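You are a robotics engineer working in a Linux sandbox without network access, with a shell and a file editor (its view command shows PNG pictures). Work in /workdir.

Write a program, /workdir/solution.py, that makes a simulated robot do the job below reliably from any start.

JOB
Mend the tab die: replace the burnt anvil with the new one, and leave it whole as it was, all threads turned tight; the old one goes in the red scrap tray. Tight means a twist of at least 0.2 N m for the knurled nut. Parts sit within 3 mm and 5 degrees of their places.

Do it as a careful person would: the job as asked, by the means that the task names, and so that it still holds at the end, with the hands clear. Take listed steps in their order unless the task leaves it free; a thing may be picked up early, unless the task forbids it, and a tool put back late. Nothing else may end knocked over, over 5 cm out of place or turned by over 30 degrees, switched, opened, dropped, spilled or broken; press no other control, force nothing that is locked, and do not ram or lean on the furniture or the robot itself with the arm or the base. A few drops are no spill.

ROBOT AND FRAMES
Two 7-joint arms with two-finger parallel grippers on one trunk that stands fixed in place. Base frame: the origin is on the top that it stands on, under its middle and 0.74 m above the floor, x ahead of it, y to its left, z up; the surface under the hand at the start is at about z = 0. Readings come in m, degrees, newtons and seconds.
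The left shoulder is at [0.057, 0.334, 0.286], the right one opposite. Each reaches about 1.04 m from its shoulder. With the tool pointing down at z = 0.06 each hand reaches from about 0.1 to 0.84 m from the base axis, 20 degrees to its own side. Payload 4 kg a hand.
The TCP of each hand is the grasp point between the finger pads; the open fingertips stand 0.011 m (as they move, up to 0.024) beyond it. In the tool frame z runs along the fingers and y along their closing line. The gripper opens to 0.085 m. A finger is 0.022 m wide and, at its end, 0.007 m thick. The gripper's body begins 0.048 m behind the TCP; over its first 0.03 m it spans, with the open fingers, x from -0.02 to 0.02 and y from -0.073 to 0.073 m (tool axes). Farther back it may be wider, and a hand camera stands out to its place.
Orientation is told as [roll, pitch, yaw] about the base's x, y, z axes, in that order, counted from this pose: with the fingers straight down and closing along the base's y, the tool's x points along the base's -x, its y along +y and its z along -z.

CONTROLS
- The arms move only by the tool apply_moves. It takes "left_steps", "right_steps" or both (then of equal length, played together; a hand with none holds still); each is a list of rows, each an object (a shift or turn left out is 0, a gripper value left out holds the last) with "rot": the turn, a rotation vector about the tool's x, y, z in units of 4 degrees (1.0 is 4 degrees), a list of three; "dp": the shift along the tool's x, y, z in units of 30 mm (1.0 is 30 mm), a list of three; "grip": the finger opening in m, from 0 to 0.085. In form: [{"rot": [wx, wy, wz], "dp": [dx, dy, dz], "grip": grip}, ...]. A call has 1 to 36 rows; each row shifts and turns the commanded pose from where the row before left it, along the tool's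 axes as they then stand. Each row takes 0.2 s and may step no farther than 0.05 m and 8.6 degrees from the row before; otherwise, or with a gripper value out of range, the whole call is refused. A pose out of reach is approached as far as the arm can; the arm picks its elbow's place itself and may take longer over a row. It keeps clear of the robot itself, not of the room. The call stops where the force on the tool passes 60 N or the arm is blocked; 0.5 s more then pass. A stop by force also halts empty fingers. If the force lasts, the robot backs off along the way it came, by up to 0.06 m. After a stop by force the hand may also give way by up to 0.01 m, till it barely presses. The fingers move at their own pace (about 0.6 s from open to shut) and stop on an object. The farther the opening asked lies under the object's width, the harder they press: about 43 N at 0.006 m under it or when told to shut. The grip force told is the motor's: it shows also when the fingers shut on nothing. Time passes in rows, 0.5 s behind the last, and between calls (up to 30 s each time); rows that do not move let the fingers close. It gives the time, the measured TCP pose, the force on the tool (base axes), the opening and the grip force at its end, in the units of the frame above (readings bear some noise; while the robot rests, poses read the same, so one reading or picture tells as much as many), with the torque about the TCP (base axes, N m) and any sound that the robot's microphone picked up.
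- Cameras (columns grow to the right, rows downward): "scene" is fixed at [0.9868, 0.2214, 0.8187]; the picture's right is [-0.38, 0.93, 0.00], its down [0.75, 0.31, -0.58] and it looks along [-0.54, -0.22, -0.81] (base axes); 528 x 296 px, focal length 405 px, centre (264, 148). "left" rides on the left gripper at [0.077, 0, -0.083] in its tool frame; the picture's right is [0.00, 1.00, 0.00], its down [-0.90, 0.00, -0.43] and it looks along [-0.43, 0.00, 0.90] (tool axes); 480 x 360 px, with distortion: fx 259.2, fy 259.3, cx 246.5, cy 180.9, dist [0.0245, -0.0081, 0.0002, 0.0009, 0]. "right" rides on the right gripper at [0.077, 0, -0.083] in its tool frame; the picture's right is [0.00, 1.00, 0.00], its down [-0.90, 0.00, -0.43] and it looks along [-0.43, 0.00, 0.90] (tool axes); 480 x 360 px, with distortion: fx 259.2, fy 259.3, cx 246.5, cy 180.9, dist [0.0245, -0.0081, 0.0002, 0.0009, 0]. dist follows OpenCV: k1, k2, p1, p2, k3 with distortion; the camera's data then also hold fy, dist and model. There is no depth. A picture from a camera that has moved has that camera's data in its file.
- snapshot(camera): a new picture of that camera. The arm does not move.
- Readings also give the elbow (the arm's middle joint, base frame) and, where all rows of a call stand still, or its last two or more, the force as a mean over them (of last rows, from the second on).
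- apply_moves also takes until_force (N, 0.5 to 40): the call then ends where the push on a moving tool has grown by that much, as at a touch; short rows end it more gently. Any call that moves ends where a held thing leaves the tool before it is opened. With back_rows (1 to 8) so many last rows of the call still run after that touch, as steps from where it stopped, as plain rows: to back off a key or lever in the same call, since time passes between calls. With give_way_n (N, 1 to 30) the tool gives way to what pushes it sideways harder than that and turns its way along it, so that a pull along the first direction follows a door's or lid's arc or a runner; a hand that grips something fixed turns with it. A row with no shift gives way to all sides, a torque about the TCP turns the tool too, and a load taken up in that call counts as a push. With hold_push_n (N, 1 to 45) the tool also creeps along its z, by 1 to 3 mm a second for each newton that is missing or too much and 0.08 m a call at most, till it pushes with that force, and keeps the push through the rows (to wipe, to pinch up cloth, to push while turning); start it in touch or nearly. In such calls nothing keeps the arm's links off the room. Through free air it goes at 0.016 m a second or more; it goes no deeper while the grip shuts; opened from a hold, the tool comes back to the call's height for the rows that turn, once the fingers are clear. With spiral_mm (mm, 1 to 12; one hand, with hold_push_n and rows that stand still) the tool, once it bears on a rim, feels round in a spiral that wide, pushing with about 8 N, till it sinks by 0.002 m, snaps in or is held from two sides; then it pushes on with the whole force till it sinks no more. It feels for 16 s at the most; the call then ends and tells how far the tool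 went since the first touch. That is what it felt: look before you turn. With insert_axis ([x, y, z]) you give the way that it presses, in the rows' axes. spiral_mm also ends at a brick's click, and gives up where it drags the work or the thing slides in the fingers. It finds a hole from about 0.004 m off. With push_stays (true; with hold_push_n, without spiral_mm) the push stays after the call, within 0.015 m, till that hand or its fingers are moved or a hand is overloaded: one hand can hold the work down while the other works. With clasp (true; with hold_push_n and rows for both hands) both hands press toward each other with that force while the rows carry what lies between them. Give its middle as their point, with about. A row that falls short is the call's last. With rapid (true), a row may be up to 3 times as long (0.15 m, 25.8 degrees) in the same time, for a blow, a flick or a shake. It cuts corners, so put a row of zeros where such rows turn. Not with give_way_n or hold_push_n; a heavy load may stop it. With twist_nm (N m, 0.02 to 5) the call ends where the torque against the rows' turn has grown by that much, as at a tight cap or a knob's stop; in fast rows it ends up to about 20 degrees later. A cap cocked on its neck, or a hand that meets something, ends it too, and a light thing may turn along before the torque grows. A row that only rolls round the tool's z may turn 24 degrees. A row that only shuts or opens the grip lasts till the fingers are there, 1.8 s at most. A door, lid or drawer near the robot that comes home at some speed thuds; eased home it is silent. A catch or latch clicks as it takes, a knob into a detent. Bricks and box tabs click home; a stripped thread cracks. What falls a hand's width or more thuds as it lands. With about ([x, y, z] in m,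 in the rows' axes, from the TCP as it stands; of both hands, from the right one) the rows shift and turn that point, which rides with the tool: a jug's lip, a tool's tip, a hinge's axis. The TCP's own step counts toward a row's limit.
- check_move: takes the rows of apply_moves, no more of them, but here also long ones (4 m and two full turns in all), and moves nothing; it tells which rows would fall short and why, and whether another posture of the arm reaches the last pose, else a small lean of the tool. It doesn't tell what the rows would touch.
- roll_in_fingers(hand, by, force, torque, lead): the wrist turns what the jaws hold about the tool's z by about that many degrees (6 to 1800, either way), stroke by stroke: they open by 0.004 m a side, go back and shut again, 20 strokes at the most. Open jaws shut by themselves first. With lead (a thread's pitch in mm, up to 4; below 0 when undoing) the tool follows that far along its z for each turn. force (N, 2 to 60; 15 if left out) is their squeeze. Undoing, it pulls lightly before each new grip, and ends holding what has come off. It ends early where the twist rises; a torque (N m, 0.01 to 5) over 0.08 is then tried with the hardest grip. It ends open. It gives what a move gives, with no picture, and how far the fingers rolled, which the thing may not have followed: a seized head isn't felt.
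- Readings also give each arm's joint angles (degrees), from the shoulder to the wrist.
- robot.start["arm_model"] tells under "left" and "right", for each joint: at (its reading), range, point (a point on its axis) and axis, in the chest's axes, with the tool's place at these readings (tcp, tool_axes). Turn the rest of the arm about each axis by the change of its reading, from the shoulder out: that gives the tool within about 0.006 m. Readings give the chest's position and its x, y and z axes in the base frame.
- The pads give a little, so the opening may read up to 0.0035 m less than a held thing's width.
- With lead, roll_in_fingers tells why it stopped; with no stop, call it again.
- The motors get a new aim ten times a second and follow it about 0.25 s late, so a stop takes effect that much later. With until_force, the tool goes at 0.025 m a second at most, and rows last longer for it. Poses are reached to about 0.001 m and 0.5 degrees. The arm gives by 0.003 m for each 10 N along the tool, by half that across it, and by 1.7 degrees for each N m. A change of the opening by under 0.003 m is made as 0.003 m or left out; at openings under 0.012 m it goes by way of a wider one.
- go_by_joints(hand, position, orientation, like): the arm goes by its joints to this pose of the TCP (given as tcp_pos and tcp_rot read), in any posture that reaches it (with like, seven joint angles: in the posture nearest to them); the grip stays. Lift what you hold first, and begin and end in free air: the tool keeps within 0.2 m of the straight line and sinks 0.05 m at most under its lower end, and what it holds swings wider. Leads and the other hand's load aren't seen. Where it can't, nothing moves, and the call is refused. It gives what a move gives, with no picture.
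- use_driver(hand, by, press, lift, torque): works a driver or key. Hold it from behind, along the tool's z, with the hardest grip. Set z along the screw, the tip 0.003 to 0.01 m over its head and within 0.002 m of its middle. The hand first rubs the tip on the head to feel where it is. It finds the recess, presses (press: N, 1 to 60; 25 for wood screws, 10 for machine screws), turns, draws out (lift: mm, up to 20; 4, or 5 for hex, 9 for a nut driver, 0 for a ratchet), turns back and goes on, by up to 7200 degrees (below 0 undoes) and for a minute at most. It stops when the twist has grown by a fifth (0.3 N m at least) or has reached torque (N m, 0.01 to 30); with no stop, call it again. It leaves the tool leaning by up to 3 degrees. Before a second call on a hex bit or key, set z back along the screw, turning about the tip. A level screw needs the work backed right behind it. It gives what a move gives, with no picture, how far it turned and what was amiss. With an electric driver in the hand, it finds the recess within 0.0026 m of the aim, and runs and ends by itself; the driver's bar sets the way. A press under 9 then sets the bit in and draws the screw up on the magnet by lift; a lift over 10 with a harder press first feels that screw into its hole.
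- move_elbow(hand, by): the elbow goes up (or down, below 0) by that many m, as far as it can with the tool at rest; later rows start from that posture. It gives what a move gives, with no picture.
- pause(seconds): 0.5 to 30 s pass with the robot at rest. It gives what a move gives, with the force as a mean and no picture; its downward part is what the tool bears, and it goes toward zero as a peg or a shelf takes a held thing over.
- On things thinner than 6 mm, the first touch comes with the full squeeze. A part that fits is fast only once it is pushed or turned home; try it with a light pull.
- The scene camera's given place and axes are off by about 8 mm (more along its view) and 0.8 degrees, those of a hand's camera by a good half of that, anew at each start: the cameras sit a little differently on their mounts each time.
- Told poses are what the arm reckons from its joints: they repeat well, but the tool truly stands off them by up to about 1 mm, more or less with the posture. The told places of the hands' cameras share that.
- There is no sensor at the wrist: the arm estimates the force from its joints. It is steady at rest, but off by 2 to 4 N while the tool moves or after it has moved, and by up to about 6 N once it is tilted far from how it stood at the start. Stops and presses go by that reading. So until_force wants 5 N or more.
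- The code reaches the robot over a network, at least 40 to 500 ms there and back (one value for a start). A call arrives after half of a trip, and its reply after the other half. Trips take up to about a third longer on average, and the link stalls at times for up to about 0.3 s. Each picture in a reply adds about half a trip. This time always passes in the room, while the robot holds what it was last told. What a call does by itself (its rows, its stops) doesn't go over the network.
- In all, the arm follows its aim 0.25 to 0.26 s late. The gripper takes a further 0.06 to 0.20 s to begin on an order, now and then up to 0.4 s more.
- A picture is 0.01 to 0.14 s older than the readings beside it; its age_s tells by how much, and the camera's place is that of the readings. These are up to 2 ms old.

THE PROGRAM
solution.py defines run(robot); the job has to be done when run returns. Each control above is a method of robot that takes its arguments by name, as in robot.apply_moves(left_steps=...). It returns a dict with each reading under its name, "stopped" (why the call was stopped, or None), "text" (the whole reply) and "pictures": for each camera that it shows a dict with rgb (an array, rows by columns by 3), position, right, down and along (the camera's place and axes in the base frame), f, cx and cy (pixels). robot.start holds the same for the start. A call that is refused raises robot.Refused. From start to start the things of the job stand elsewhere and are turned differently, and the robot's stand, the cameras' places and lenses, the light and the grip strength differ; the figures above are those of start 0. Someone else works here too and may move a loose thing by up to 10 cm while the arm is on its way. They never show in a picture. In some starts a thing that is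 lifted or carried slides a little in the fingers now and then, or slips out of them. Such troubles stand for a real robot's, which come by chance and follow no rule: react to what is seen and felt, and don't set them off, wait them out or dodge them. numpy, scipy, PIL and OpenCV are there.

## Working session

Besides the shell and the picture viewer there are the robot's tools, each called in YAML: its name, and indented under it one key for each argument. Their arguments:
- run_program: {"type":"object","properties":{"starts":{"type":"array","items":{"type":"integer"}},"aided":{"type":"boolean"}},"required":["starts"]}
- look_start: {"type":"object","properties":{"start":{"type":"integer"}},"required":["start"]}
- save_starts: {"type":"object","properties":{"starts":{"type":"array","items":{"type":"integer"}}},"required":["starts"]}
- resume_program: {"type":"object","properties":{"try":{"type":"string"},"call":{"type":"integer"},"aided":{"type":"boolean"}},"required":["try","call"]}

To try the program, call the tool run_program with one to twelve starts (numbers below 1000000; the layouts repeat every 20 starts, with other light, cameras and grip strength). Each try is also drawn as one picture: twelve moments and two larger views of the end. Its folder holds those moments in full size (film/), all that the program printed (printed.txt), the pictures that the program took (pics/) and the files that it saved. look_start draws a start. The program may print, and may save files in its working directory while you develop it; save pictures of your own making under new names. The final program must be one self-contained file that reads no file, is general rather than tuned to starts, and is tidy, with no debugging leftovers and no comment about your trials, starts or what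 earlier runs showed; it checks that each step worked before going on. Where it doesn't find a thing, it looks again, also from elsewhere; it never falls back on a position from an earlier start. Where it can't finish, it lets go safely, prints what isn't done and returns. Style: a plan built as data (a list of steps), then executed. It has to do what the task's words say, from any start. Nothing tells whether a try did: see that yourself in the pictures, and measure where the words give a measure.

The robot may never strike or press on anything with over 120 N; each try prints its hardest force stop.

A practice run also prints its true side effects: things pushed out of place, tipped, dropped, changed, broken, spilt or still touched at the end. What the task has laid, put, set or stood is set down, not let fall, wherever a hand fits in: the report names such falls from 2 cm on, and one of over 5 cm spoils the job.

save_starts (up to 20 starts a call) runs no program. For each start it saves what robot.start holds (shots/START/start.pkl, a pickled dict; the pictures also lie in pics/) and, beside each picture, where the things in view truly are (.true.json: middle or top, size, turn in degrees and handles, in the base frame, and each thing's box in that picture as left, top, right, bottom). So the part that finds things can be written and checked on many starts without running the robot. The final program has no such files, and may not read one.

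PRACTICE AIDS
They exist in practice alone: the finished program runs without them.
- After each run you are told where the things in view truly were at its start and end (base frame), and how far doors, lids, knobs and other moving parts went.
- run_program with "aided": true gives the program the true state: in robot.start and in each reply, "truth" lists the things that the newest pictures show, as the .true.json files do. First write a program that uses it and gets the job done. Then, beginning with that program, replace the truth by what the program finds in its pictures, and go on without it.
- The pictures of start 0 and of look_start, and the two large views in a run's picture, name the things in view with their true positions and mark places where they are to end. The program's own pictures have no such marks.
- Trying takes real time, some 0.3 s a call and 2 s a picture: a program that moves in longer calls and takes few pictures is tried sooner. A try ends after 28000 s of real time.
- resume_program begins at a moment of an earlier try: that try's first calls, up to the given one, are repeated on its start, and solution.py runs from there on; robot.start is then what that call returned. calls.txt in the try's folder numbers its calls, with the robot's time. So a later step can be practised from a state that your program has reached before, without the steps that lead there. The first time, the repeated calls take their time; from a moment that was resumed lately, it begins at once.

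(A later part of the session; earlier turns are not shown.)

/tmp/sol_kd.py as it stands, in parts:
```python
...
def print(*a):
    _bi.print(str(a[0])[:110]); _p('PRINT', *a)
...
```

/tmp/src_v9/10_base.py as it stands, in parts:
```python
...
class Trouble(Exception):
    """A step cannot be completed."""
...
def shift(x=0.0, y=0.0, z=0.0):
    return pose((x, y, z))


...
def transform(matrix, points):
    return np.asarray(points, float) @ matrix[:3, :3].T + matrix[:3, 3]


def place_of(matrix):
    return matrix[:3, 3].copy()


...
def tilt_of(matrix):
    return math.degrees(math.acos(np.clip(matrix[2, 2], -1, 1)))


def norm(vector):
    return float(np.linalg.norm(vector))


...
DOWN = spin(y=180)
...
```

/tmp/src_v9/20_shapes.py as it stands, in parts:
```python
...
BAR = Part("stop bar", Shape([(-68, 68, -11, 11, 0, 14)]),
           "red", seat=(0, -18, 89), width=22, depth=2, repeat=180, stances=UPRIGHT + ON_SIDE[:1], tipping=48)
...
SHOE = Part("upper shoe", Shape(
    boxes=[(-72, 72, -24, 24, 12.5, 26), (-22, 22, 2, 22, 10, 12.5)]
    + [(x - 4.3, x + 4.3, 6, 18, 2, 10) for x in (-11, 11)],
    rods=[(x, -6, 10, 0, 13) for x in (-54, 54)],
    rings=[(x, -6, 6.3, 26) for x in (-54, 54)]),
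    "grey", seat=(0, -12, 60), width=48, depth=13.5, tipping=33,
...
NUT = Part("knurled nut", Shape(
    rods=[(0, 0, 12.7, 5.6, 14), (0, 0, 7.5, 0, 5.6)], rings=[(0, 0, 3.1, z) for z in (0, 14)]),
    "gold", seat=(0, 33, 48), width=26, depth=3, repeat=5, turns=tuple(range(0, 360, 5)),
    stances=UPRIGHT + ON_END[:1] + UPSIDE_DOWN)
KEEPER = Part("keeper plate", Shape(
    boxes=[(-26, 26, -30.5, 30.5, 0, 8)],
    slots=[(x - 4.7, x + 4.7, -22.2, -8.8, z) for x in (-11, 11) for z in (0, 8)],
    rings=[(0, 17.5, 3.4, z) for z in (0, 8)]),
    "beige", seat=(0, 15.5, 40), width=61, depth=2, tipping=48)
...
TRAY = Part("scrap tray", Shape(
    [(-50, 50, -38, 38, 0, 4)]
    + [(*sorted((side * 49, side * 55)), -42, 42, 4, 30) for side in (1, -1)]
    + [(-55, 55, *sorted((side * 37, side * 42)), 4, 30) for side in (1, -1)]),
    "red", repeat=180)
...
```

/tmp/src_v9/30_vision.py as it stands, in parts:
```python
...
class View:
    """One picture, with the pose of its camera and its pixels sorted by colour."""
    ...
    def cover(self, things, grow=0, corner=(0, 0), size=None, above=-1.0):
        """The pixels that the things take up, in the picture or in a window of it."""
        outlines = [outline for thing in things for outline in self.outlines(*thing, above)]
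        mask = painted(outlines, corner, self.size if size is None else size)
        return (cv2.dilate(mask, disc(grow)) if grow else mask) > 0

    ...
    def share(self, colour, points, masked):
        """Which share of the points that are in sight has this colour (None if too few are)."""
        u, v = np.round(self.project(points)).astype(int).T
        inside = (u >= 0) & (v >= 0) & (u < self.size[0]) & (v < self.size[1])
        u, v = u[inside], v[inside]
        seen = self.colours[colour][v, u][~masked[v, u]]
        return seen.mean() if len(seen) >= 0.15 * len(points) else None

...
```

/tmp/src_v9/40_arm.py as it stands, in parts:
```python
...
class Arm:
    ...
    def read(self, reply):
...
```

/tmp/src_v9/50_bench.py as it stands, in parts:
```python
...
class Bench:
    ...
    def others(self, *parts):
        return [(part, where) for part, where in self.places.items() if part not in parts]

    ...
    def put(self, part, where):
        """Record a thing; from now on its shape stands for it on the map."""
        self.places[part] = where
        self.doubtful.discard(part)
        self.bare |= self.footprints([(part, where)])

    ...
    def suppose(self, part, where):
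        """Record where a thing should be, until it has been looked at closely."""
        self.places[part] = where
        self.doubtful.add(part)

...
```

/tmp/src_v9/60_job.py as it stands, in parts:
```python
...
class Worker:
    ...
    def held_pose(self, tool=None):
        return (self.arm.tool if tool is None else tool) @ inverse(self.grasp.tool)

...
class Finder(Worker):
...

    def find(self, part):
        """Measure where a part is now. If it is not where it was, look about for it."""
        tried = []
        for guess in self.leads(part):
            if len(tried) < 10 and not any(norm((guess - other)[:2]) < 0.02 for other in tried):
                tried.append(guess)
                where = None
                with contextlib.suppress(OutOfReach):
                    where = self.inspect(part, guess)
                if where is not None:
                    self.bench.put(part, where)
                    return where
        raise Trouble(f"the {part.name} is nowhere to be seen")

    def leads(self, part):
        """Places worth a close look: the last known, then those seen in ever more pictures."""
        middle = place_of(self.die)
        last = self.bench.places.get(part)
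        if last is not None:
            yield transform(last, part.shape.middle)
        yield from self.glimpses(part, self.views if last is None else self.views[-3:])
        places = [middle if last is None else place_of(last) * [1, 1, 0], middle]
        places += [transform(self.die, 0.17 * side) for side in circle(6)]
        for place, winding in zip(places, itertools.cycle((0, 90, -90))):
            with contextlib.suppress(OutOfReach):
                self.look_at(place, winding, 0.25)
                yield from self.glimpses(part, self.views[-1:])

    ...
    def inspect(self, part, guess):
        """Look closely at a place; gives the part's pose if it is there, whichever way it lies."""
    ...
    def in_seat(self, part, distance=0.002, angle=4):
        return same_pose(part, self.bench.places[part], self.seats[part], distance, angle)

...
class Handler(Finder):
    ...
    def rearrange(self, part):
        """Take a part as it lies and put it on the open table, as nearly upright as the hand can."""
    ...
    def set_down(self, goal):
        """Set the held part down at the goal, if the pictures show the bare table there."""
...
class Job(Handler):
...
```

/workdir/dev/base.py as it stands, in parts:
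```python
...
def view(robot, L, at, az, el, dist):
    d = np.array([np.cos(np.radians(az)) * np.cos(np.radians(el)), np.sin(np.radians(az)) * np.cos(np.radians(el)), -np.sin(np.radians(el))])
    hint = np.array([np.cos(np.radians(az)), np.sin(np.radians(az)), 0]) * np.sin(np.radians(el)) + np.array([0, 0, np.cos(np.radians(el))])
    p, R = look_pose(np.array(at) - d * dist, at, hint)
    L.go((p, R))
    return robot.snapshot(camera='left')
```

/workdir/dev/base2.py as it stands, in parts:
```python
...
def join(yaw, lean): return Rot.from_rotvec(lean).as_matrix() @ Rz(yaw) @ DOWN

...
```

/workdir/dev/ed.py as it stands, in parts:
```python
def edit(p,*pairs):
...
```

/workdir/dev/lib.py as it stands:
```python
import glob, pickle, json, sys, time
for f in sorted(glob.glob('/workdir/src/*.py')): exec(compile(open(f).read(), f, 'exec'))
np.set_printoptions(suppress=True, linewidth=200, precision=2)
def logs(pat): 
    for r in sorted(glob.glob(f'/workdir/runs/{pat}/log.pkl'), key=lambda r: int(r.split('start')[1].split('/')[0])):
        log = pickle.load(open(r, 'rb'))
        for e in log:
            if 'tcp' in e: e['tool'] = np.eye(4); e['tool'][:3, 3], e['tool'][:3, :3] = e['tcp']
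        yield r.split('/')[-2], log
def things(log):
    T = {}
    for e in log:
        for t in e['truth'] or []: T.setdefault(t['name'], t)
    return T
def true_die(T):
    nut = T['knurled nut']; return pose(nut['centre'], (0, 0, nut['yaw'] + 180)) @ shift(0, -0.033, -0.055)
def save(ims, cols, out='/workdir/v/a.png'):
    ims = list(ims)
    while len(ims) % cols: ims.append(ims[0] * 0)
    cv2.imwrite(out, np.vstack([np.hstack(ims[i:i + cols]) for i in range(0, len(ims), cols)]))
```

```bash
cd /workdir && sed -n '331,$p' src/60_job.py
```

```text
        for _ in range(6):
            grasp = self.best_handle(part)
            if grasp is not None:
                return self.take(part, grasp)
            self.rearrange(part)
            self.find(part)
        raise Trouble(f"the {part.name} cannot be brought into a good position")

    def rearrange(self, part):
        """Take a part as it lies and put it on the open table, as nearly upright as the hand can."""
        where = self.bench.places[part]
        groups = [group for group in free_grasps(part, where) if group and self.can_reach(where @ group[0][1].tool)]
        for slack, margin in ((0.016, 0.003), (0.008, 0.0012), (0.005, 0.0)):
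            choices = [choice for group in groups for choice in self.usable(part, group, slack, margin)]
            for _, grasp in sorted(choices, key=lambda item: -item[0])[:12]:
                goals = (goal for goal in self.table_places(part, grasp)
                         if not any(same_pose(part, goal, other, 0.03, 20) for other in self.used_places[part]))
                for goal in itertools.islice(goals, 3):
                    pick, down = where @ grasp.tool, goal @ grasp.tool
                    if self.arm.can_follow([lifted(pick, 0.05), pick, lifted(pick, 0.1), lifted(down, 0.1), down]):
                        self.take(part, grasp)
                        self.used_places[part].append(goal)
                        return self.set_down(goal)
        raise Trouble(f"the hand finds no way to the {part.name}")

    def usable(self, part, group, slack, margin):
        """Of a group of grasps, the best that has room for each stance it leads to, as (merit, grasp)."""
        where, hills, best = self.bench.places[part], self.bench.hills(), {}
        for merit, grasp in group:
            grasp = dataclasses.replace(grasp, slack=slack)
            _, rest = stance_for(part, grasp)
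            if rest not in (None, *best) and self.fits(where @ grasp.tool, grasp.opening, hills, margin):
                best[rest] = merit - 0.7 * rest, grasp
        return best.values()

    def table_places(self, part, grasp):
        """Poses on the free table for a part so held, the handiest first: it is best turned as in the die.

        Where the part ends upright, there is room to take it by a handle as well.
        """
        (stance, _), hills, middle = stance_for(part, grasp), self.bench.hills(), place_of(self.die)
        options = []
        for yaw in range(0, 360, 45) if stance is not None else ():
            down, upright = (resting(part, self.die @ spin(z=yaw) @ turn, middle) for turn in (stance, spin()))
            holds = [(down @ grasp.tool, grasp.opening)]
            if stance[2, 2] > 0.6:
                holds.append(min(((upright @ handle.tool, handle.opening) for handle in handles(part)),
                                 key=lambda hold: abs(self.arm.winding(hold[0]))))
            options.append((abs(self.arm.winding(holds[0][0])) + 90 * (yaw not in part.turns), down, holds))
        for _, down, holds in sorted(options, key=lambda option: option[0]):
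            hands = np.vstack([transform(tool, hand_points(gap)) for tool, gap in holds])
            footprint = np.vstack([transform(down, part.shape.skin(0.01)), hands[hands[:, 2] < 0.03][::10]])
            moves = [shift(*offset) for offset in self.bench.open_places(footprint, part)
                     if 0.33 < norm((middle - self.arm.shoulder)[:2] + offset) < 0.68]
            yield from itertools.islice((move @ down for move in moves[:300] if self.can_be_righted(move @ down)
                                         and all(self.fits(move @ tool, gap, hills) for tool, gap in holds)), 1)

    def can_be_righted(self, where):
        """Whether a part so posed ends upright, or the hand can lean over its top to stand it up.

        Of the two leans, at taking and at setting down, the larger must have the camera on its upper side.
        """
        top = where[:3, 2]
        yaw, axis = math.degrees(math.atan2(top[1], top[0])), np.cross(UP, top)
        return top[2] > 0.6 or any(self.can_reach(hand_pose(place_of(where), yaw + turn, lean * axis))
                                   for turn, lean in ((180, 36), (0, 60)))

    def park(self):
        goal = next(self.table_places(self.held, self.planned_grasp), None)
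        if goal is None:
            raise Trouble(f"there is no room for the {self.held.name}")
        self.set_down(goal)

    def set_down(self, goal):
        """Set the held part down at the goal, if the pictures show the bare table there."""
        outline = transform(goal, self.held.shape.skin()) * [1, 1, 0]
        ground = np.vstack([outline + 0.008 * side for side in circle(4)])

        def ground_is_bare():
            view = self.check_grasp()
            bare = view.share("table", ground, view.cover(view.fingers + [(self.held, self.held_pose(view.tool))], 6))
            return bare is None or bare > 0.7

        self.hover(drawn_back(goal @ self.grasp.tool, 0.025))
        if ground_is_bare():
            left = self.feel_down(goal @ self.grasp.tool, 0.012, 8)
            if left < 2.5 * MM or left < 0.015 and ground_is_bare():
                return self.release(goal)
        self.bench.forget(place_of(goal))
        raise Trouble(f"the place for the {self.held.name} is no longer free")

    def line_up(self):
        """If the keeper is held, bring it beside the die in line with its seat.

        It crosses the die only lengthwise: should it fall and turn over there, it goes end over end, which shows.
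        """
        for side in (0.085, -0.105) if self.held is KEEPER else ():
            beside = self.seats[KEEPER] @ shift(y=side) @ self.grasp.tool
            if self.can_reach(beside):
                return self.hover(beside)

    def lower_into_seat(self, part, winding=0, proud=0.0):
        """Lower the held part into its seat, or until it stands `proud` of it; gives the seat."""
        self.line_up()
        self.hover(self.seat_for(part, self.grasp, winding) @ self.grasp.tool)
        self.check_grasp()
        seat = self.seat_for(part, self.grasp, winding)
        left = self.feel_down(seat @ self.grasp.tool, 0.004, 10)
        if left > proud + 2 * MM or part is NUT:
            self.arm.feel_round()
            self.check_hold()
            self.check_grasp()
            if self.held_pose()[2, 3] - seat[2, 3] > proud + 2.5 * MM:
                self.park()
                self.bench.suppose(part, self.bench.places[part])
                raise Trouble(f"the {part.name} does not go into its seat")
        return seat

    def check_seat(self, part):
        self.bench.suppose(part, self.seats[part])
        self.find(part)
        if not self.in_seat(part):
            raise Trouble(f"the {part.name} does not sit in its place")
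        self.bench.put(part, self.seats[part])


# ---------------------------------------------------------------------------
# The steps of the job. Each starts from whatever a failed attempt has left.
# ---------------------------------------------------------------------------

NUT_PITCH, NUT_STROKE, NUT_TORQUE = 1.0, 230, 0.45
NUT_TRAVEL, BAR_SNAP = 0.0065, 0.005


class Job(Handler):
    def take_off(self, part):
        """Lift a part off the die and stand it on the table."""
        for _ in range(6):
            if self.held is not None:
                self.park()
            self.find(part)
            if self.stands_on_table(part):
                return
            if part is NUT and self.in_seat(NUT, 0.012, 8):
                self.undo_nut()
            elif self.best_handle(part):
                self.take(part, self.best_handle(part))
                self.line_up()
            else:
                self.rearrange(part)
        raise Trouble(f"the {part.name} does not come to stand on the table")

    def turn_nut(self, angle, end, **options):
        """Turn the nut, a stroke of the wrist at a time, until the robot tells of this end."""
        lowest = self.seats[NUT] @ NUT.handle(0)
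        for _ in range(16):
            height = np.clip(self.arm.tool[2, 3] - lowest[2, 3], 0, NUT_TRAVEL + MM)
            self.move(self.arm.pointing(place_of(lowest) + height * UP, angle / 2))
            self.arm.roll(angle, lead=math.copysign(NUT_PITCH, angle), **options)
            if end in self.arm.stop:
                return
            if self.arm.gap < NUT.width * MM:
                raise Trouble("the nut is not between the fingers")
        raise Trouble("the nut turns without end")

    def undo_nut(self):
        where = self.bench.places[NUT]
        tool = self.arm.pointing(place_of(where @ NUT.handle(0)))
        self.come_over(NUT, Grasp(inverse(where) @ tool, NUT.width * MM))
        self.turn_nut(-NUT_STROKE, "come off", force=30)
        grasp = handles(NUT)[0]
        self.lift(NUT, grasp, grasp)

    def scrap(self, part):
        """Put a part down in the tray."""
        if self.held is None:
            if self.tray_is_filled():
                self.bench.places.pop(part, None)
                return
            self.find(part)
            self.fetch(part)
        goal = self.tray_place(part)
        self.hover(lifted(goal @ self.grasp.tool, 0.035))
        self.confirm(TRAY)
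        if self.feel_down(goal @ self.grasp.tool, 0.008, 8) > 0.014:
            raise Trouble(f"the {part.name} met something on its way down")
        self.confirm(TRAY)
        self.release(goal)
        if not self.tray_is_filled():
            raise Trouble(f"the {part.name} is not to be seen in the tray")

    def tray_place(self, part):
        """A place on the tray's floor that the hand reaches with as little lean as may be."""
        tray, hills = self.find(TRAY), self.bench.hills()
        inward = unit((self.arm.shoulder - place_of(tray)) * [1, 1, 0])
        for lean, nearer, winding in itertools.product(range(0, 50, 6), (0, 0.01, 0.02), (0, 35, -35, 70, -70)):
            xy = place_of(tray) + nearer * inward
            goal = resting(part, self.held_pose(self.arm.pointing(xy, winding, lean)), xy, 4 * MM)
            if self.fits(goal @ self.grasp.tool, self.grasp.opening, hills, 0.005):
                return goal
        raise Trouble("the tray is out of reach")

    def tray_is_filled(self):
        """Whether something dark lies in the tray."""
        tray, view = self.find(TRAY), self.views[-1]
        inside = view.cover([(TRAY_INSIDE, tray)]) & ~view.cover(view.fingers, 4)
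        return (inside & view.colours["dark"]).sum() > 0.12 * view.area([(BURNT, tray)])

    def refit(self, part):
        """Put a part into its seat in the die."""
        if self.held is None:
            self.find(part)
            if self.in_seat(part):
                return
            self.fetch(part)
        self.release(self.lower_into_seat(part))
        self.check_seat(part)

    def screw_on(self, part):
        """Start the nut on its stud and turn it tight; one left half on is first undone again."""
        if self.held is None:
            self.find(part)
            if self.in_seat(part, 0.012, 8):
                self.undo_nut()
            else:
                self.fetch(part)
        self.lower_into_seat(part, NUT_STROKE / 2, proud=NUT_TRAVEL)
        self.held = None
        self.bench.suppose(part, self.seats[part])
        self.turn_nut(NUT_STROKE, "torque asked", force=20, torque=NUT_TORQUE)
        self.rise(0.035)
        self.check_seat(part)

    def snap_on(self, part):
        """Set the bar on the pillars, press it until it snaps, and ease off before letting go."""
        if self.held is None:
            self.find(part)
            self.fetch(part)
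        self.arm.heard = ""
        seat = self.lower_into_seat(part, proud=BAR_SNAP)
        self.move(lifted(seat @ self.grasp.tool, -0.016), step=0.002, until_force=40)
        if "snap" not in self.arm.heard:
            self.arm.press(45)
        self.arm.press(6)
        self.release(seat)
        if "snap" not in self.arm.heard:
            raise Trouble(f"the {part.name} did not snap home")
        self.check_seat(part)

    def stand_clear(self):
        """Draw the hand well back, and see from there that the die is whole."""
        view = self.look_at(place_of(self.die), 0, 0.25)
        if fit([view], whole_die(self.die), "xy", (3, 1.5))[1] < 0.4:
            raise Trouble("the die does not look whole")

    def recover(self):
        """Get the hand into free air. It keeps a part only if it has it by a handle."""
        if self.bench is None:
            return
        if self.held is None:
            self.arm.grip(min(self.arm.gap + 0.012, WIDE))
        self.rise(0.03)
        if self.held is not None and self.arm.twisted:
            self.arm.settle()
        if self.held is not None and not self.grasp.is_handle:
            self.park()

    def let_go(self):
        """Put down what the hand still holds, on a free place or else just where it is."""
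        if self.held is not None:
            try:
                self.park()
            except (Trouble, self.robot.Refused):
                if self.held is not None:
                    self.arm.move(lifted(self.arm.tool, -self.arm.tool[2, 3]), step=0.004, until_force=8)
                    self.release(self.held_pose())
        if self.bench is not None:
            self.rise(0.1)
```

```bash
cd /workdir && ls -d runs/*2403* runs/*2502* | tail; cat dev/pics.py; cat dev/ed.py; cat build.sh; ls dev
```

```text
runs/046_start2403
runs/047_start2403
runs/047_start2502
exec(open('/workdir/dev/lib.py').read())
# pics.py cols scale run:i,i  -> whole pictures with believed things outlined
P = {p.name: p for p in (BASE, POSTS, BAR, SHOE, NUT, KEEPER, NEW, BURNT, SOUND, TRAY)}
cols, sc = int(sys.argv[1]), float(sys.argv[2]); ims = []
for a in sys.argv[3:]:
    run, idx = a.split(':'); log = next(logs(run))[1]
    for i in map(int, idx.split(',')):
        e = log[i]; v = View(e['pic'], e['gap'], e['mount'], e['tint']); im = e['pic']['rgb'][..., ::-1].copy()
        th = [(P[n], w) for n, w in e['places'].items() if P[n] not in (BASE, POSTS)]
        if e['held']: th.append((P[e['held'][0]], v.tool @ inverse(e['held'][1])))
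        for p, w in th:
            for o in v.outlines(p, w): cv2.polylines(im, [cv2.convexHull(np.clip(o, -3000, 3000).astype(np.int32))], True, (0, 255, 0), 1)
        im = cv2.resize(im[::-1, ::-1].copy(), None, fx=sc, fy=sc, interpolation=cv2.INTER_AREA)
        cv2.putText(im, f"{run[4:]} {i % len(log)}", (5, 15), 0, 0.5, (0, 255, 255), 1); ims.append(im)
save(ims, cols)
def edit(p,*pairs):
    p='/workdir/'+p; s=open(p).read()
    for a,b in pairs:
        if isinstance(a,tuple):
            i=s.index(a[0]); j=s.index(a[1],i); s=s[:i]+b+s[j:]
        else:
            assert a in s, a
            s=s.replace(a,b)
    open(p,'w').write(s)
#!/bin/bash
cd /workdir; cat src/*.py > solution.py
for f in "$@"; do cat dev/$f.py >> solution.py; done
python -m py_compile solution.py && rm -rf __pycache__ && wc -l solution.py
G.json
around.sh
base.py
base2.py
calib.pkl
cases.py
crop.py
d1.py
d2.py
drops.py
dv.pkl
ed.py
exp1.py
exp2.py
fit1.py
geo.py
hooks.py
kd.py
lib.py
mkexp.sh
mont.py
ms.py
part.py
pics.py
r1.py
r2.py
resume.py
sheet.py
showlog.py
slides.py
st.sh
t1.py
t10.py
t11.py
t12.py
t13.py
t14.py
t15.py
t2.py
t20.py
t21.py
t22.py
t23.py
t3.py
t4.py
t5.py
t6.py
t7.py
t8.py
t9.py
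track.py
util.py
```

```bash
cd /workdir && cat dev/lib.py | head -30; cat > dev/t24.py <<'EOF'
exec(open('/workdir/dev/lib.py').read())
import glob
for run in ('046_start2403','047_start2403'):
    log = next(logs(run))[1]
    for i in (36,38):
        if i>=len(log): continue
        e=log[i]; v=View(e['pic'], e['gap'], e['mount'], e['tint'])
        rgb=e['pic']['rgb']
        print(run,i,'bright',v.brightness,'tint',v.table_tint,'lean',tilt_of(v.tool@DOWN),'cam z',v.camera[2,3])
        for r in range(20,360,60):
            print(' '.join(f"{tuple(int(x) for x in rgb[r,c])!s:16}{'T' if v.colours['table'][r,c] else '-'}" for c in range(40,480,80)))
EOF
python dev/t24.py
```

```text
import glob, pickle, json, sys, time
for f in sorted(glob.glob('/workdir/src/*.py')): exec(compile(open(f).read(), f, 'exec'))
np.set_printoptions(suppress=True, linewidth=200, precision=2)
def logs(pat): 
    for r in sorted(glob.glob(f'/workdir/runs/{pat}/log.pkl'), key=lambda r: int(r.split('start')[1].split('/')[0])):
        log = pickle.load(open(r, 'rb'))
        for e in log:
            if 'tcp' in e: e['tool'] = np.eye(4); e['tool'][:3, 3], e['tool'][:3, :3] = e['tcp']
        yield r.split('/')[-2], log
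def things(log):
    T = {}
    for e in log:
        for t in e['truth'] or []: T.setdefault(t['name'], t)
    return T
def true_die(T):
    nut = T['knurled nut']; return pose(nut['centre'], (0, 0, nut['yaw'] + 180)) @ shift(0, -0.033, -0.055)
def save(ims, cols, out='/workdir/v/a.png'):
    ims = list(ims)
    while len(ims) % cols: ims.append(ims[0] * 0)
    cv2.imwrite(out, np.vstack([np.hstack(ims[i:i + cols]) for i in range(0, len(ims), cols)]))
046_start2403 36 bright 148.4794 tint [-0.38 -0.23] lean 0.11738233910170913 cam z 0.11524484451304842
(144, 178, 208) T (140, 172, 201) T (135, 169, 195) T (106, 136, 161) T (112, 141, 166) T (109, 138, 163) T
(135, 169, 200) T (134, 169, 198) T (133, 167, 195) T (96, 123, 147)  T (102, 131, 155) T (98, 124, 149)  T
(136, 167, 198) T (132, 169, 197) T (130, 162, 189) T (90, 116, 138)  T (84, 108, 128)  T (73, 94, 115)   T
(134, 168, 197) T (125, 161, 186) T (202, 187, 155) - (97, 91, 75)    - (75, 96, 114)   T (25, 34, 41)    -
(127, 164, 194) T (97, 100, 104)  - (203, 189, 157) - (139, 128, 103) - (85, 85, 87)    - (75, 95, 112)   T
(28, 29, 30)    - (18, 19, 18)    - (111, 147, 177) T (99, 129, 156)  T (32, 34, 36)    - (12, 13, 15)    -
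046_start2403 38 bright 158.87636 tint [-0.38 -0.23] lean 0.07056360706008077 cam z 0.23605227742919016
(142, 177, 207) T (138, 170, 197) T (140, 174, 202) T (132, 165, 194) T (94, 111, 127)  - (99, 129, 153)  T
(138, 176, 207) T (136, 170, 199) T (92, 112, 129)  T (104, 132, 157) T (66, 86, 108)   T (89, 118, 123)  T
(140, 175, 207) T (134, 170, 201) T (252, 253, 253) - (66, 77, 83)    - (110, 99, 94)   - (90, 113, 134)  T
(133, 171, 201) T (134, 169, 200) T (237, 229, 223) - (91, 116, 138)  T (47, 64, 76)    - (70, 86, 101)   T
(131, 167, 197) T (35, 36, 38)    - (120, 156, 182) T (106, 134, 159) T (94, 91, 93)    - (82, 106, 124)  T
(38, 38, 40)    - (120, 150, 175) T (121, 158, 186) T (111, 142, 170) T (31, 36, 40)    - (29, 29, 29)    -
047_start2403 36 bright 92.7652 tint [-0.38 -0.22] lean 49.93190947698131 cam z 0.03684407171603185
(37, 38, 20)    - (37, 48, 56)    T (54, 69, 83)    T (67, 85, 99)    T (65, 83, 99)    T (66, 84, 101)   T
(102, 78, 23)   - (49, 49, 26)    - (56, 72, 87)    T (54, 69, 85)    T (63, 81, 98)    T (78, 100, 118)  T
(193, 170, 131) - (156, 127, 80)  - (99, 123, 144)  T (95, 119, 141)  T (63, 84, 97)    T (101, 129, 153) T
(101, 122, 138) T (132, 160, 185) T (45, 49, 49)    - (36, 41, 40)    - (121, 150, 174) T (115, 146, 167) T
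(63, 65, 70)    - (102, 101, 96)  - (79, 80, 73)    - (40, 45, 42)    - (127, 124, 116) - (167, 163, 157) -
(18, 26, 31)    - (17, 22, 27)    - (226, 223, 215) - (177, 173, 166) - (73, 69, 66)    - (18, 24, 29)    -
047_start2403 38 bright 101.31007 tint [-0.38 -0.22] lean 50.27049704175187 cam z 0.03591770968214333
(79, 99, 118)   T (78, 98, 116)   T (66, 82, 101)   T (54, 72, 87)    T (50, 65, 79)    T (56, 75, 88)    T
(93, 118, 139)  T (80, 100, 116)  T (59, 77, 91)    T (51, 66, 78)    T (48, 63, 74)    T (69, 88, 104)   T
(114, 141, 162) T (88, 110, 130)  T (94, 118, 138)  T (86, 109, 130)  T (63, 80, 96)    T (85, 109, 132)  T
(77, 70, 23)    - (116, 143, 164) T (39, 43, 42)    - (31, 33, 33)    - (108, 136, 159) T (96, 120, 143)  T
(55, 57, 64)    - (96, 97, 90)    - (71, 72, 68)    - (37, 42, 39)    - (108, 105, 100) - (81, 85, 87)    -
(19, 23, 30)    - (15, 20, 25)    - (215, 213, 205) - (161, 161, 159) - (55, 52, 49)    - (13, 19, 23)    -
```

```bash
cd /workdir && cat > /tmp/e.py <<'EOF'
exec(open('/workdir/dev/ed.py').read())
edit('src/60_job.py',
(('''    def find(self, part):''', '''    def leads(self, part):'''),
'''    def loose_parts(self, *without):
        """The parts on record that are out of the die."""
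        return [part for part, _ in self.bench.others(TRAY, *without) if not self.in_seat(part, 0.012, 8)]

    def find(self, part):
        """Measure where a part is now.

        If it is missed, the other loose parts are looked up: one that has been moved may seem to hide it.
        """
        if not self.search(part):
            for other in self.loose_parts(part):
                self.search(other)
            raise Trouble(f"the {part.name} is nowhere to be seen")
        return self.bench.places[part]

    def search(self, part):
        """Look closely wherever a part may be; True once it is found and on record."""
        tried = []
        for guess in self.leads(part):
            if len(tried) < 10 and not any(norm((guess - other)[:2]) < 0.02 for other in tried):
                tried.append(guess)
                with contextlib.suppress(OutOfReach):
                    where = self.inspect(part, guess)
                    if where is not None:
                        self.bench.put(part, where)
                        return True
        return False

'''),
(('''    def rearrange(self, part):''', '''        where = self.bench.places[part]
        groups'''),
'''    def rearrange(self, part):
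        """Put a part in a better position or, if the hand finds no way to it, take a neighbour aside."""
        def middle(thing):
            return transform(self.bench.places[thing], thing.shape.middle)

        if self.relocate(part):
            return
        for other in sorted(self.loose_parts(part), key=lambda other: norm(middle(other) - middle(part))):
            if norm(middle(other) - middle(part)) < 0.11:
                self.used_places[other].append(self.find(other))
                if self.relocate(other):
                    return self.bench.suppose(part, self.bench.places[part])
        raise Trouble(f"the hand finds no way to the {part.name}")

    def relocate(self, part):
        """Take a part as it lies and put it on the open table, as nearly upright as may be; True if it can."""
'''),
('''                        return self.set_down(goal)
        raise Trouble(f"the hand finds no way to the {part.name}")
''', '''                        self.set_down(goal)
                        return True
        return False
'''),
('''            bare = view.share("table", ground, view.cover(view.fingers + [(self.held, self.held_pose(view.tool))], 6))
''', '''            hand = view.cover(view.fingers + [(self.held, self.held_pose(view.tool))], 6)
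            bare = view.share("table", ground, hand | (view.light < 0.45))
'''),
)
EOF
python /tmp/e.py && ./build.sh hooks kd && cat dev/kd.py dev/t22.py && grep -n "seats" src/60_job.py | head -40
```

```text
1901 solution.py

# ---- keeper drop statistics (not part of the final program) ----
def _truth(name):
    return next((t for t in _J.get('truth') or [] if t['name'] == name), None)
def _drops(job):
    rng = np.random.default_rng(int(abs(job.robot.start['pictures']['scene']['position'][0]) * 1e6))
    data = []
    for n in range(11):
        back = n % 3 == 2
        def grab(job):
            if job.held is None: job.find(KEEPER); job.fetch(KEEPER)
            job.line_up()
            if not back:
                start = lifted(job.seats[KEEPER] @ job.grasp.tool, 0.02)
                job.hover(start); job.move(start, step=0.01)
            job.check_grasp()
        if not attempt(job, 'grab', grab) or n == 10: break
        before = _truth('keeper plate')
        play = job.arm.play; k = int(rng.integers(5, 9) if back else rng.integers(4, 7))
        def drop_play(rows, **o):
            rows = [dict(r) for r in rows[:k + 3]]; rows[min(k, len(rows) - 1)]['grip'] = job.grasp.width + 0.014
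            play(rows, **o); job.arm.stop = 'left the tool'
        job.arm.play = drop_play
        try: job.hover(job.seats[KEEPER] @ job.grasp.tool) if back else job.line_up()
        except Trouble: pass
        del job.arm.play
        if job.held: _p('NO DROP'); job.park(); continue
        last = job.bench.places[KEEPER]; at = job.arm.tool
        def seek(job): job.recover(); job.find(KEEPER)
        ok = attempt(job, 'seek', seek); after = _truth('keeper plate')
        data.append(dict(back=back, k=k, die=job.die, last=last, at=at, found=job.bench.places[KEEPER] if ok else None, before=before, after=after))
        _pk.dump(data, open('drops.pkl', 'wb'))
        if not ok: break
    _bi.print('drops', len(data), 'tilt', (_truth('keeper plate') or {}).get('tilt'))
    if job.held: job.park()
PLAN = PLAN[:6] + [('drops', _drops)]
exec(open('/workdir/dev/lib.py').read())
for pat in sys.argv[1:]:
  for f in sorted(glob.glob(f'/workdir/runs/{pat}/drops.pkl')):
    for n, d in enumerate(pickle.load(open(f, 'rb'))):
        b, a, D = d['before'], d['after'], inverse(d['die'])
        if d['found'] is None: print(f.split('/')[-2][9:], n, 'none'); continue
        w = D @ d['found']; c = transform(w, KEEPER.shape.middle) * 1000
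        psi = math.degrees(math.atan2(-w[0, 1], w[1, 1])); ta, tb = a and a['tilt'], b and b['tilt']
        wrong = a and b and abs((ta if tb < 90 else 180 - ta) - tilt_of(w)) > 8
        print(f.split('/')[-2][9:], n, 'B' if d['back'] else 'O', d['k'], *c.round().astype(int), 'psi', round(psi), 'tilt', round(tilt_of(w)), 'true', tb, ta, 'WRONG' if wrong else '')
12:        self.views, self.seats, self.out_of_reach = [], {}, []
28:            if norm((where - self.seats[part])[:2, 3]) < 0.004:
29:                self.bench.suppose(part, lifted(where, (self.seats[part] - where)[2, 3]))
154:        self.seats = dict(whole_die(self.die))
155:        for part, where in self.seats.items():
172:        self.seats[BURNT] = self.seats[NEW] = self.die @ shift(*np.multiply(POCKETS[burnt], MM))
173:        self.seats[SOUND] = self.die @ shift(*np.multiply(POCKETS[1 - burnt], MM))
175:            self.bench.put(part, self.seats[part])
255:        likely = [where for where in (last, self.seats.get(part)) if where is not None]
280:        return same_pose(part, self.bench.places[part], self.seats[part], distance, angle)
330:        """Of a part's equal seats in the die, the one at which the wrist is wound nearest to this."""
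331:        seats = [self.seats[part] @ spin(z=turn) for turn in part.turns]
332:        return min(seats, key=lambda seat: abs(self.arm.winding(seat @ grasp.tool) - winding))
458:            beside = self.seats[KEEPER] @ shift(y=side) @ self.grasp.tool
480:        self.bench.suppose(part, self.seats[part])
484:        self.bench.put(part, self.seats[part])
515:        lowest = self.seats[NUT] @ NUT.handle(0)
589:        self.bench.suppose(part, self.seats[part])
```

```bash
cd /workdir && cat > dev/n1.py <<'EOF'

# ---- synthetic checks of the last-resort paths (not part of the final program) ----
def _stale(job):
    k = job.bench.places[KEEPER]; s = job.bench.places[SHOE]
    job.bench.places[SHOE] = shift(*((place_of(k) - place_of(s)) * [1, 1, 0])) @ s
    job.bench.suppose(KEEPER, k)
    _bi.print('true shoe', place_of(s).round(3), 'keeper', place_of(k).round(3))
def _show(job):
    _bi.print({p.name: place_of(w).round(3).tolist() for p, w in job.bench.places.items() if p in (BAR, SHOE, NUT, KEEPER)})
def _noway(job):
    real = job.relocate
    job.relocate = lambda part: False if part is KEEPER else real(part)
    try: job.rearrange(KEEPER)
    finally: del job.relocate
PLAN = PLAN[:7] + [('stale', _stale), ('find keeper', Job.find, KEEPER), ('show', _show), ('noway', _noway), ('show', _show)] + PLAN[7:]
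EOF
./build.sh hooks n1; head -40 dev/hooks.py
```

```text
1880 solution.py


# ---- development hooks (not part of the final program) ----
import pickle as _pk, time as _tm, traceback as _tb, builtins as _bi
_out = open('out.txt', 'w'); _LOG = []; _J = {}
np.set_printoptions(suppress=True, precision=1, linewidth=200)
def _p(*a):
    _out.write(' '.join(map(str, a)) + '\n'); _out.flush()
def print(*a):
    _bi.print(str(a[0])[:110]); _p('PRINT', *a)
_NAMES = {'upper shoe': 'upper die shoe', 'sound anvil': 'anvil'}
def _terr(part, where):
    for t in _J.get('truth') or []:
        if t['name'] == _NAMES.get(part.name, part.name) and 'centre' in t:
            c = transform(where, (part.shape.corners.min(0) + part.shape.corners.max(0)) / 2)
            return f"err {(c - t['centre']) * 1000} yaw {wrap(2 * (yaw_of(where) - t['yaw'])) / 2:.1f} tilt {tilt_of(where):.1f}/{t['tilt']}"
    return ''
class _Robot:
    def __init__(s, r): s.r = r; s.start = r.start; s.Refused = r.Refused; s.n = 0
    def __getattr__(s, name):
        def call(**kw):
            r = getattr(s.r, name)(**kw); s.n += 1
            job = _J.get('job'); side = job.arm.side if job and job.arm else 'left'
            if name == 'snapshot':
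                _J['truth'] = r.get('truth')
                _LOG.append(dict(tag=_J.get('tag'), pic=list(r['pictures'].values())[0], truth=r.get('truth'), gap=job.arm.gap if job.arm else None,
                                 held=job.held and (job.held.name, job.grasp.tool, job.grasp.width), places={p.name: w for p, w in job.bench.places.items()} if job.bench else {}, mount=job.mount, tint=job.table_tint))
                _p(f'  #{s.n} picture {len(_LOG) - 1}')
            elif name == 'check_move': _p(f'  #{s.n} check', r['text'][:150])
            else:
                opts = {k: v for k, v in kw.items() if 'steps' not in k and k != 'hand'}
                ex = [l for l in r['text'].split('\n') if any(w in l for w in ('heard', 'reach', 'rolled', 'spiral', 'sank', 'felt', 'touch'))]
                _p(f'  #{s.n} {name[:5]}', opts or '', np.array(r[side + '_tcp_pos']) * 1000, np.array(r[side + '_tcp_rot']), 'F', np.array(r[side + '_wrist_force']), 'gap', r[side + '_finger_gap'], 'J', *[round(r[side + '_joint angles'][j]) for j in (1, 4, 5, 6)], (r['stopped'] or '')[:90], *ex, *([r['text'][:700].replace('\n', ' | ')] if 'spiral_mm' in kw else []))
            return r
        return call
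_judge = judge
def judge(views, part, where, others, axes, *a, **k):
    s, w = _judge(views, part, where, others, axes, *a, **k)
    if axes != 'z' and (s > 0.5 or len(views) == 1): _p(f'    judge {part.name} {axes} n={len(views)} {s:.2f} moved {apart(w, where)[0] * 1000:.1f} {apart(w, where)[1]:.1f}', _terr(part, w))
    return s, w
```

run_program:
  starts: [2601,2610]
  aided: true

```text
start 2601: the program ran to its end; ended at 755 s after 214 calls; force stops 0; side effects: none; picture: runs/048_start2601/film.png
truly, at the start (base frame, m): anvil middle [0.511, 0.075, 0.038], turned -180.0 degrees; new anvil middle [0.587, 0.003, 0.014], turned 86.0 degrees; keeper plate middle [0.5, 0.091, 0.044], turned -180.0 degrees; upper die shoe middle [0.5, 0.063, 0.073], turned -180.0 degrees; knurled nut middle [0.5, 0.108, 0.055], turned -180.0 degrees; stop bar middle [0.5, 0.057, 0.096], turned 180.0 degrees; burnt anvil middle [0.489, 0.075, 0.038], turned -180.0 degrees; red scrap tray top [0.715, 0.02, 0.004], turned -177.0 degrees; die leaflet middle [0.592, -0.294, 0.133], turned 179.0 degrees; anvil holder middle [0.35, -0.015, 0.005], turned 180.0 degrees; scrap tray middle [0.715, 0.02, 0.015], turned -177.0 degrees
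truly, at the end (base frame, m): anvil middle [0.511, 0.075, 0.038], turned -180.0 degrees; new anvil middle [0.587, 0.003, 0.014], turned 86.0 degrees; keeper plate middle [0.651, 0.15, 0.004], turned 180.0 degrees; upper die shoe middle [0.516, 0.21, 0.013], turned -180.0 degrees; knurled nut middle [0.365, 0.15, 0.007], turned -171.0 degrees; stop bar middle [0.485, -0.03, 0.007], turned -170.0 degrees; burnt anvil middle [0.489, 0.075, 0.038], turned -180.0 degrees; red scrap tray top [0.715, 0.02, 0.004], turned -177.0 degrees; scrap tray middle [0.715, 0.02, 0.015], turned -177.0 degrees
take off the stop bar: the stop bar slipped out of the fingers
true shoe [0.5 0.2 0. ] keeper [0.7 0.1 0. ]
find keeper: the keeper plate is nowhere to be seen
{'stop bar': [0.485, -0.031, 0.0], 'upper shoe': [0.516, 0.209, -0.0], 'knurled nut': [0.365, 0.149, 0.0], 'keeper plate': [0.651, 0.149, 0.0]}
noway: the hand finds no way to the keeper plate
noway: the hand finds no way to the keeper plate
noway: the hand finds no way to the keeper plate
noway: the hand finds no way to the keeper plate
noway: the hand finds no way to the keeper plate
noway: the hand finds no way to the keeper plate
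noway: the hand finds no way to the keeper plate
Not done: noway; show; tell the burnt anvil from the sound one; put the burnt anvil in the scrap tray; set the

start 2610: the program ran to its end; ended at 842 s after 243 calls; force stops 0; side effects: none; picture: runs/048_start2610/film.png
truly, at the start (base frame, m): new anvil middle [0.713, 0.061, 0.01], turned -27.0 degrees; keeper plate middle [0.6, 0.041, 0.044], turned -180.0 degrees; upper die shoe middle [0.6, 0.013, 0.073], turned -180.0 degrees; knurled nut middle [0.6, 0.058, 0.055], turned -180.0 degrees; stop bar middle [0.6, 0.007, 0.096], turned 180.0 degrees; red scrap tray top [0.815, -0.03, 0.004], turned -177.0 degrees; die leaflet middle [0.506, -0.271, 0.133], turned 177.0 degrees; anvil holder middle [0.45, -0.065, 0.005], turned 180.0 degrees
truly, at the end (base frame, m): anvil middle [0.611, 0.025, 0.038], turned 180.0 degrees; new anvil middle [0.713, 0.061, 0.01], turned -27.0 degrees; keeper plate middle [0.721, 0.19, 0.004], turned -180.0 degrees; upper die shoe middle [0.586, 0.265, 0.013], turned 135.0 degrees; knurled nut middle [0.451, 0.07, 0.007], turned -173.0 degrees; stop bar middle [0.586, 0.144, 0.007], turned -180.0 degrees; burnt anvil middle [0.818, -0.03, 0.018], turned 122.0 degrees; red scrap tray top [0.815, -0.03, 0.004], turned -177.0 degrees; scrap tray middle [0.815, -0.03, 0.015], turned -177.0 degrees; anvil holder middle [0.45, -0.065, 0.005], turned 180.0 degrees; die leaflet middle [0.506, -0.271, 0.133], turned 177.0 degrees
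take off the upper shoe: the upper shoe slipped out of the fingers
true shoe [ 0.6 -0.1  0. ] keeper [0.7 0.2 0. ]
{'stop bar': [0.586, 0.145, 0.0], 'upper shoe': [0.721, 0.19, 0.0], 'knurled nut': [0.451, 0.07, 0.0], 'keeper plate': [0.721, 0.19, 0.0]}
{'stop bar': [0.586, 0.145, 0.0], 'knurled nut': [0.451, 0.07, 0.0], 'keeper plate': [0.721, 0.19, 0.0], 'upper shoe': [0.585, 0.265, 0.0]}
set the new anvil in its pocket: the hand finds no way to the new anvil
set the new anvil in its pocket: the hand finds no way to the new anvil
set the new anvil in its pocket: the hand finds no way to the new anvil
set the new anvil in its pocket: the hand finds no way to the new anvil
set the new anvil in its pocket: the hand finds no way to the new anvil
set the new anvil in its pocket: the hand finds no way to the new anvil
set the new anvil in its pocket: the hand finds no way to the new anvil
Not done: set the new anvil in its pocket; see that the sound anvil is still in its pocket; put back the keepe
```

```bash
cd /workdir && W=200; grep -n "STEP\|PRINT" runs/048_start2610/out.txt | head -50; tail -60 runs/048_start2610/out.txt | cut -c1-220
```

```text
1:STEP find the die cpu 0
20:STEP find the new anvil cpu 3
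34:STEP find the scrap tray cpu 6
46:STEP take off the stop bar cpu 8
69:STEP take off the upper shoe cpu 9
81:PRINT take off the upper shoe: the upper shoe slipped out of the fingers
114:STEP undo the knurled nut cpu 20
156:STEP take off the keeper plate cpu 21
180:STEP stale cpu 22
181:STEP find keeper cpu 22
198:STEP show cpu 27
199:STEP noway cpu 27
278:STEP show cpu 500
279:STEP tell the burnt anvil from the sound one cpu 500
282:STEP put the burnt anvil in the scrap tray cpu 501
322:STEP set the new anvil in its pocket cpu 503
326:PRINT set the new anvil in its pocket: the hand finds no way to the new anvil
332:PRINT set the new anvil in its pocket: the hand finds no way to the new anvil
338:PRINT set the new anvil in its pocket: the hand finds no way to the new anvil
344:PRINT set the new anvil in its pocket: the hand finds no way to the new anvil
350:PRINT set the new anvil in its pocket: the hand finds no way to the new anvil
356:PRINT set the new anvil in its pocket: the hand finds no way to the new anvil
362:PRINT set the new anvil in its pocket: the hand finds no way to the new anvil
363:STEP let go cpu 516
365:PRINT Not done: set the new anvil in its pocket; see that the sound anvil is still in its pocket; put back the keeper plate; turn the knurled nut tight; put back the upper shoe; press the stop bar home; see that the burnt anvil is still in the tray; take the hand clear.
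  #206 apply  [770.5  -4.5 153.8] [   9.9   17.4 -175.3] F [-1.1 -1.  -0.4] gap 0.0121 J 61 2 62 -29 
  #207 picture 65
    judge scrap tray xyZ n=1 0.73 moved 0.4 0.1 err [ 0.3 -0.   0. ] yaw -0.0 tilt 0.0/0
  #208 apply  [802.3 -24.2  81.2] [-14.3  19.5 116.8] F [-1.7 -1.6 -0.2] gap 0.0121 J 69 13 52 31 
  #209 picture 66
    judge scrap tray xyZ n=1 0.71 moved 0.6 0.2 err [ 0.3 -0.7  0. ] yaw 0.1 tilt 0.0/0
  #210 apply  [794.6 -27.9  81.2] [-14.2  19.  116.9] F [-0.3 -0.3 -1.5] gap 0.0121 J 68 13 52 30 
  #211 apply {'until_force': 8} [802.9 -23.7  46.2] [-14.3  19.3 116.7] F [-1.3 -2.2  0.8] gap 0.0121 J 72 13 49 31 stopped in row 22 (left hand): the force on the tool changed by as much as was asked; the 
    FEEL left -0.5
  #212 picture 67
    judge scrap tray xyZ n=1 0.68 moved 0.7 0.2 err [ 0.5 -0.7  0. ] yaw 0.2 tilt 0.0/0
  #213 apply  [802.9 -23.7  46. ] [-14.3  19.3 116.7] F [-1.6 -2.2  0.6] gap 0.0279 J 72 13 49 31 
  #214 apply  [794.3 -27.7  80.5] [-14.3  19.3 116.7] F [-1.6 -2.   1.1] gap 0.0279 J 68 13 51 30 
  #215 apply  [770.1  -6.2 154.2] [   9.6   17.5 -175.5] F [-0.8 -1.3 -0.6] gap 0.0853 J 61 1 62 -29 
  #216 picture 68
    judge scrap tray xyZ n=1 0.74 moved 0.3 0.1 err [0.5 0.2 0. ] yaw 0.1 tilt 0.0/0
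STEP set the new anvil in its pocket cpu 503
  #217 apply  [690.4  62.7 128.3] [ -1.1   9.9 151.5] F [-1.4 -0.4  0.2] gap 0.0853 J 53 7 60 2 
  #218 picture 69
    judge new anvil xyZ n=1 0.86 moved 0.2 0.5 err [-0.3 -0.4  0. ] yaw 1.7 tilt 90.0/90
PRINT set the new anvil in its pocket: the hand finds no way to the new anvil
  #219 apply  [690.4  62.6 128.1] [ -1.1   9.9 151.5] F [-1.4 -0.5  0.2] gap 0.0853 J 53 7 60 2 
  #220 apply  [690.1  63.1 158.2] [ -1.1   9.9 151.5] F [-0.5 -1.7 -1.6] gap 0.0853 J 52 7 64 2 
  #221 apply  [690.2  64.7 127.6] [ -0.6   9.7 152.1] F [ 0.2 -2.1  0. ] gap 0.0853 J 53 7 61 2 
  #222 picture 70
    judge new anvil xyZ n=1 0.85 moved 0.2 0.7 err [-0.3 -0.4  0. ] yaw 2.3 tilt 90.0/90
PRINT set the new anvil in its pocket: the hand finds no way to the new anvil
  #223 apply  [690.2  64.5 128. ] [ -0.6   9.7 152. ] F [ 0.3 -2.   0.1] gap 0.0853 J 53 7 61 2 
  #224 apply  [690.4  63.7 157.9] [ -0.6   9.7 152. ] F [-0.4 -0.9  0.6] gap 0.0853 J 52 6 65 2 
  #225 apply  [690.7  62.8 127.7] [ -0.8  10.1 152.4] F [ 0.1 -1.2  1.1] gap 0.0853 J 53 7 60 1 
  #226 picture 71
    judge new anvil xyZ n=1 0.87 moved 0.6 0.8 err [-0.6 -0.2  0. ] yaw 1.6 tilt 90.0/90
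PRINT set the new anvil in its pocket: the hand finds no way to the new anvil
  #227 apply  [690.8  62.8 128. ] [ -0.8  10.1 152.4] F [ 0.2 -1.2  1.1] gap 0.0853 J 53 7 60 1 
  #228 apply  [690.7  62.9 158.1] [ -0.8  10.1 152.4] F [-0.6 -0.6 -0.9] gap 0.0853 J 52 6 64 1 
  #229 apply  [690.7  64.5 128.9] [ -0.8  10.1 151.9] F [-0.4 -1.6 -0.6] gap 0.0853 J 53 7 60 2 
  #230 picture 72
    judge new anvil xyZ n=1 0.85 moved 0.5 0.1 err [-0.2 -0.4  0. ] yaw 1.7 tilt 90.0/90
PRINT set the new anvil in its pocket: the hand finds no way to the new anvil
  #231 apply  [690.8  64.4 129.1] [ -0.8  10.1 151.9] F [-0.4 -1.7 -0.8] gap 0.0853 J 53 7 60 2 
  #232 apply  [690.7  64.3 158.9] [ -0.8  10.1 151.9] F [-0.8 -2.2 -0.1] gap 0.0853 J 52 6 64 2 
  #233 apply  [690.1  63.5 127.9] [ -1.    9.8 151.9] F [-1.   0.3 -0.4] gap 0.0853 J 53 7 60 2 
  #234 picture 73
    judge new anvil xyZ n=1 0.84 moved 0.3 0.0 err [-0.3 -0.1  0. ] yaw 1.6 tilt 90.0/90
PRINT set the new anvil in its pocket: the hand finds no way to the new anvil
  #235 apply  [690.2  63.5 128.1] [ -1.    9.8 151.9] F [-0.9  0.2 -0.5] gap 0.0853 J 53 7 60 2 
  #236 apply  [689.9  63.3 158.6] [ -1.    9.8 151.9] F [-0.3 -1.8 -0.2] gap 0.0853 J 52 6 64 2 
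  #237 apply  [690.9  64.1 128.6] [ -1.    9.8 151.9] F [ 0.  -1.2 -0.1] gap 0.0853 J 53 7 61 2 
  #238 picture 74
    judge new anvil xyZ n=1 0.87 moved 0.4 0.4 err [-0.4 -0.5  0. ] yaw 2.1 tilt 90.0/90
PRINT set the new anvil in its pocket: the hand finds no way to the new anvil
  #239 apply  [690.9  64.1 128.7] [ -1.    9.8 151.9] F [-0.1 -1.2 -0.1] gap 0.0853 J 53 7 61 2 
  #240 apply  [690.9  64.2 159.1] [ -1.    9.8 151.9] F [-0.3 -0.6 -0.8] gap 0.0853 J 52 6 65 2 
  #241 apply  [690.   63.2 127.8] [ -0.3  10.1 152.5] F [-1.2 -1.4  0. ] gap 0.0853 J 53 6 60 2 
  #242 picture 75
    judge new anvil xyZ n=1 0.87 moved 0.3 0.8 err [-0.4 -0.3  0. ] yaw 1.3 tilt 90.0/90
PRINT set the new anvil in its pocket: the hand finds no way to the new anvil
STEP let go cpu 516
  #243 apply  [690.6  62.2 229.1] [ -0.3  10.1 152.5] F [ 0.  -1.4 -1. ] gap 0.0853 J 49 6 75 2 
PRINT Not done: set the new anvil in its pocket; see that the sound anvil is still in its pocket; put back the keeper plate; turn the knurled nut tight; put back the upper shoe; press the stop bar home; see that the burn
```

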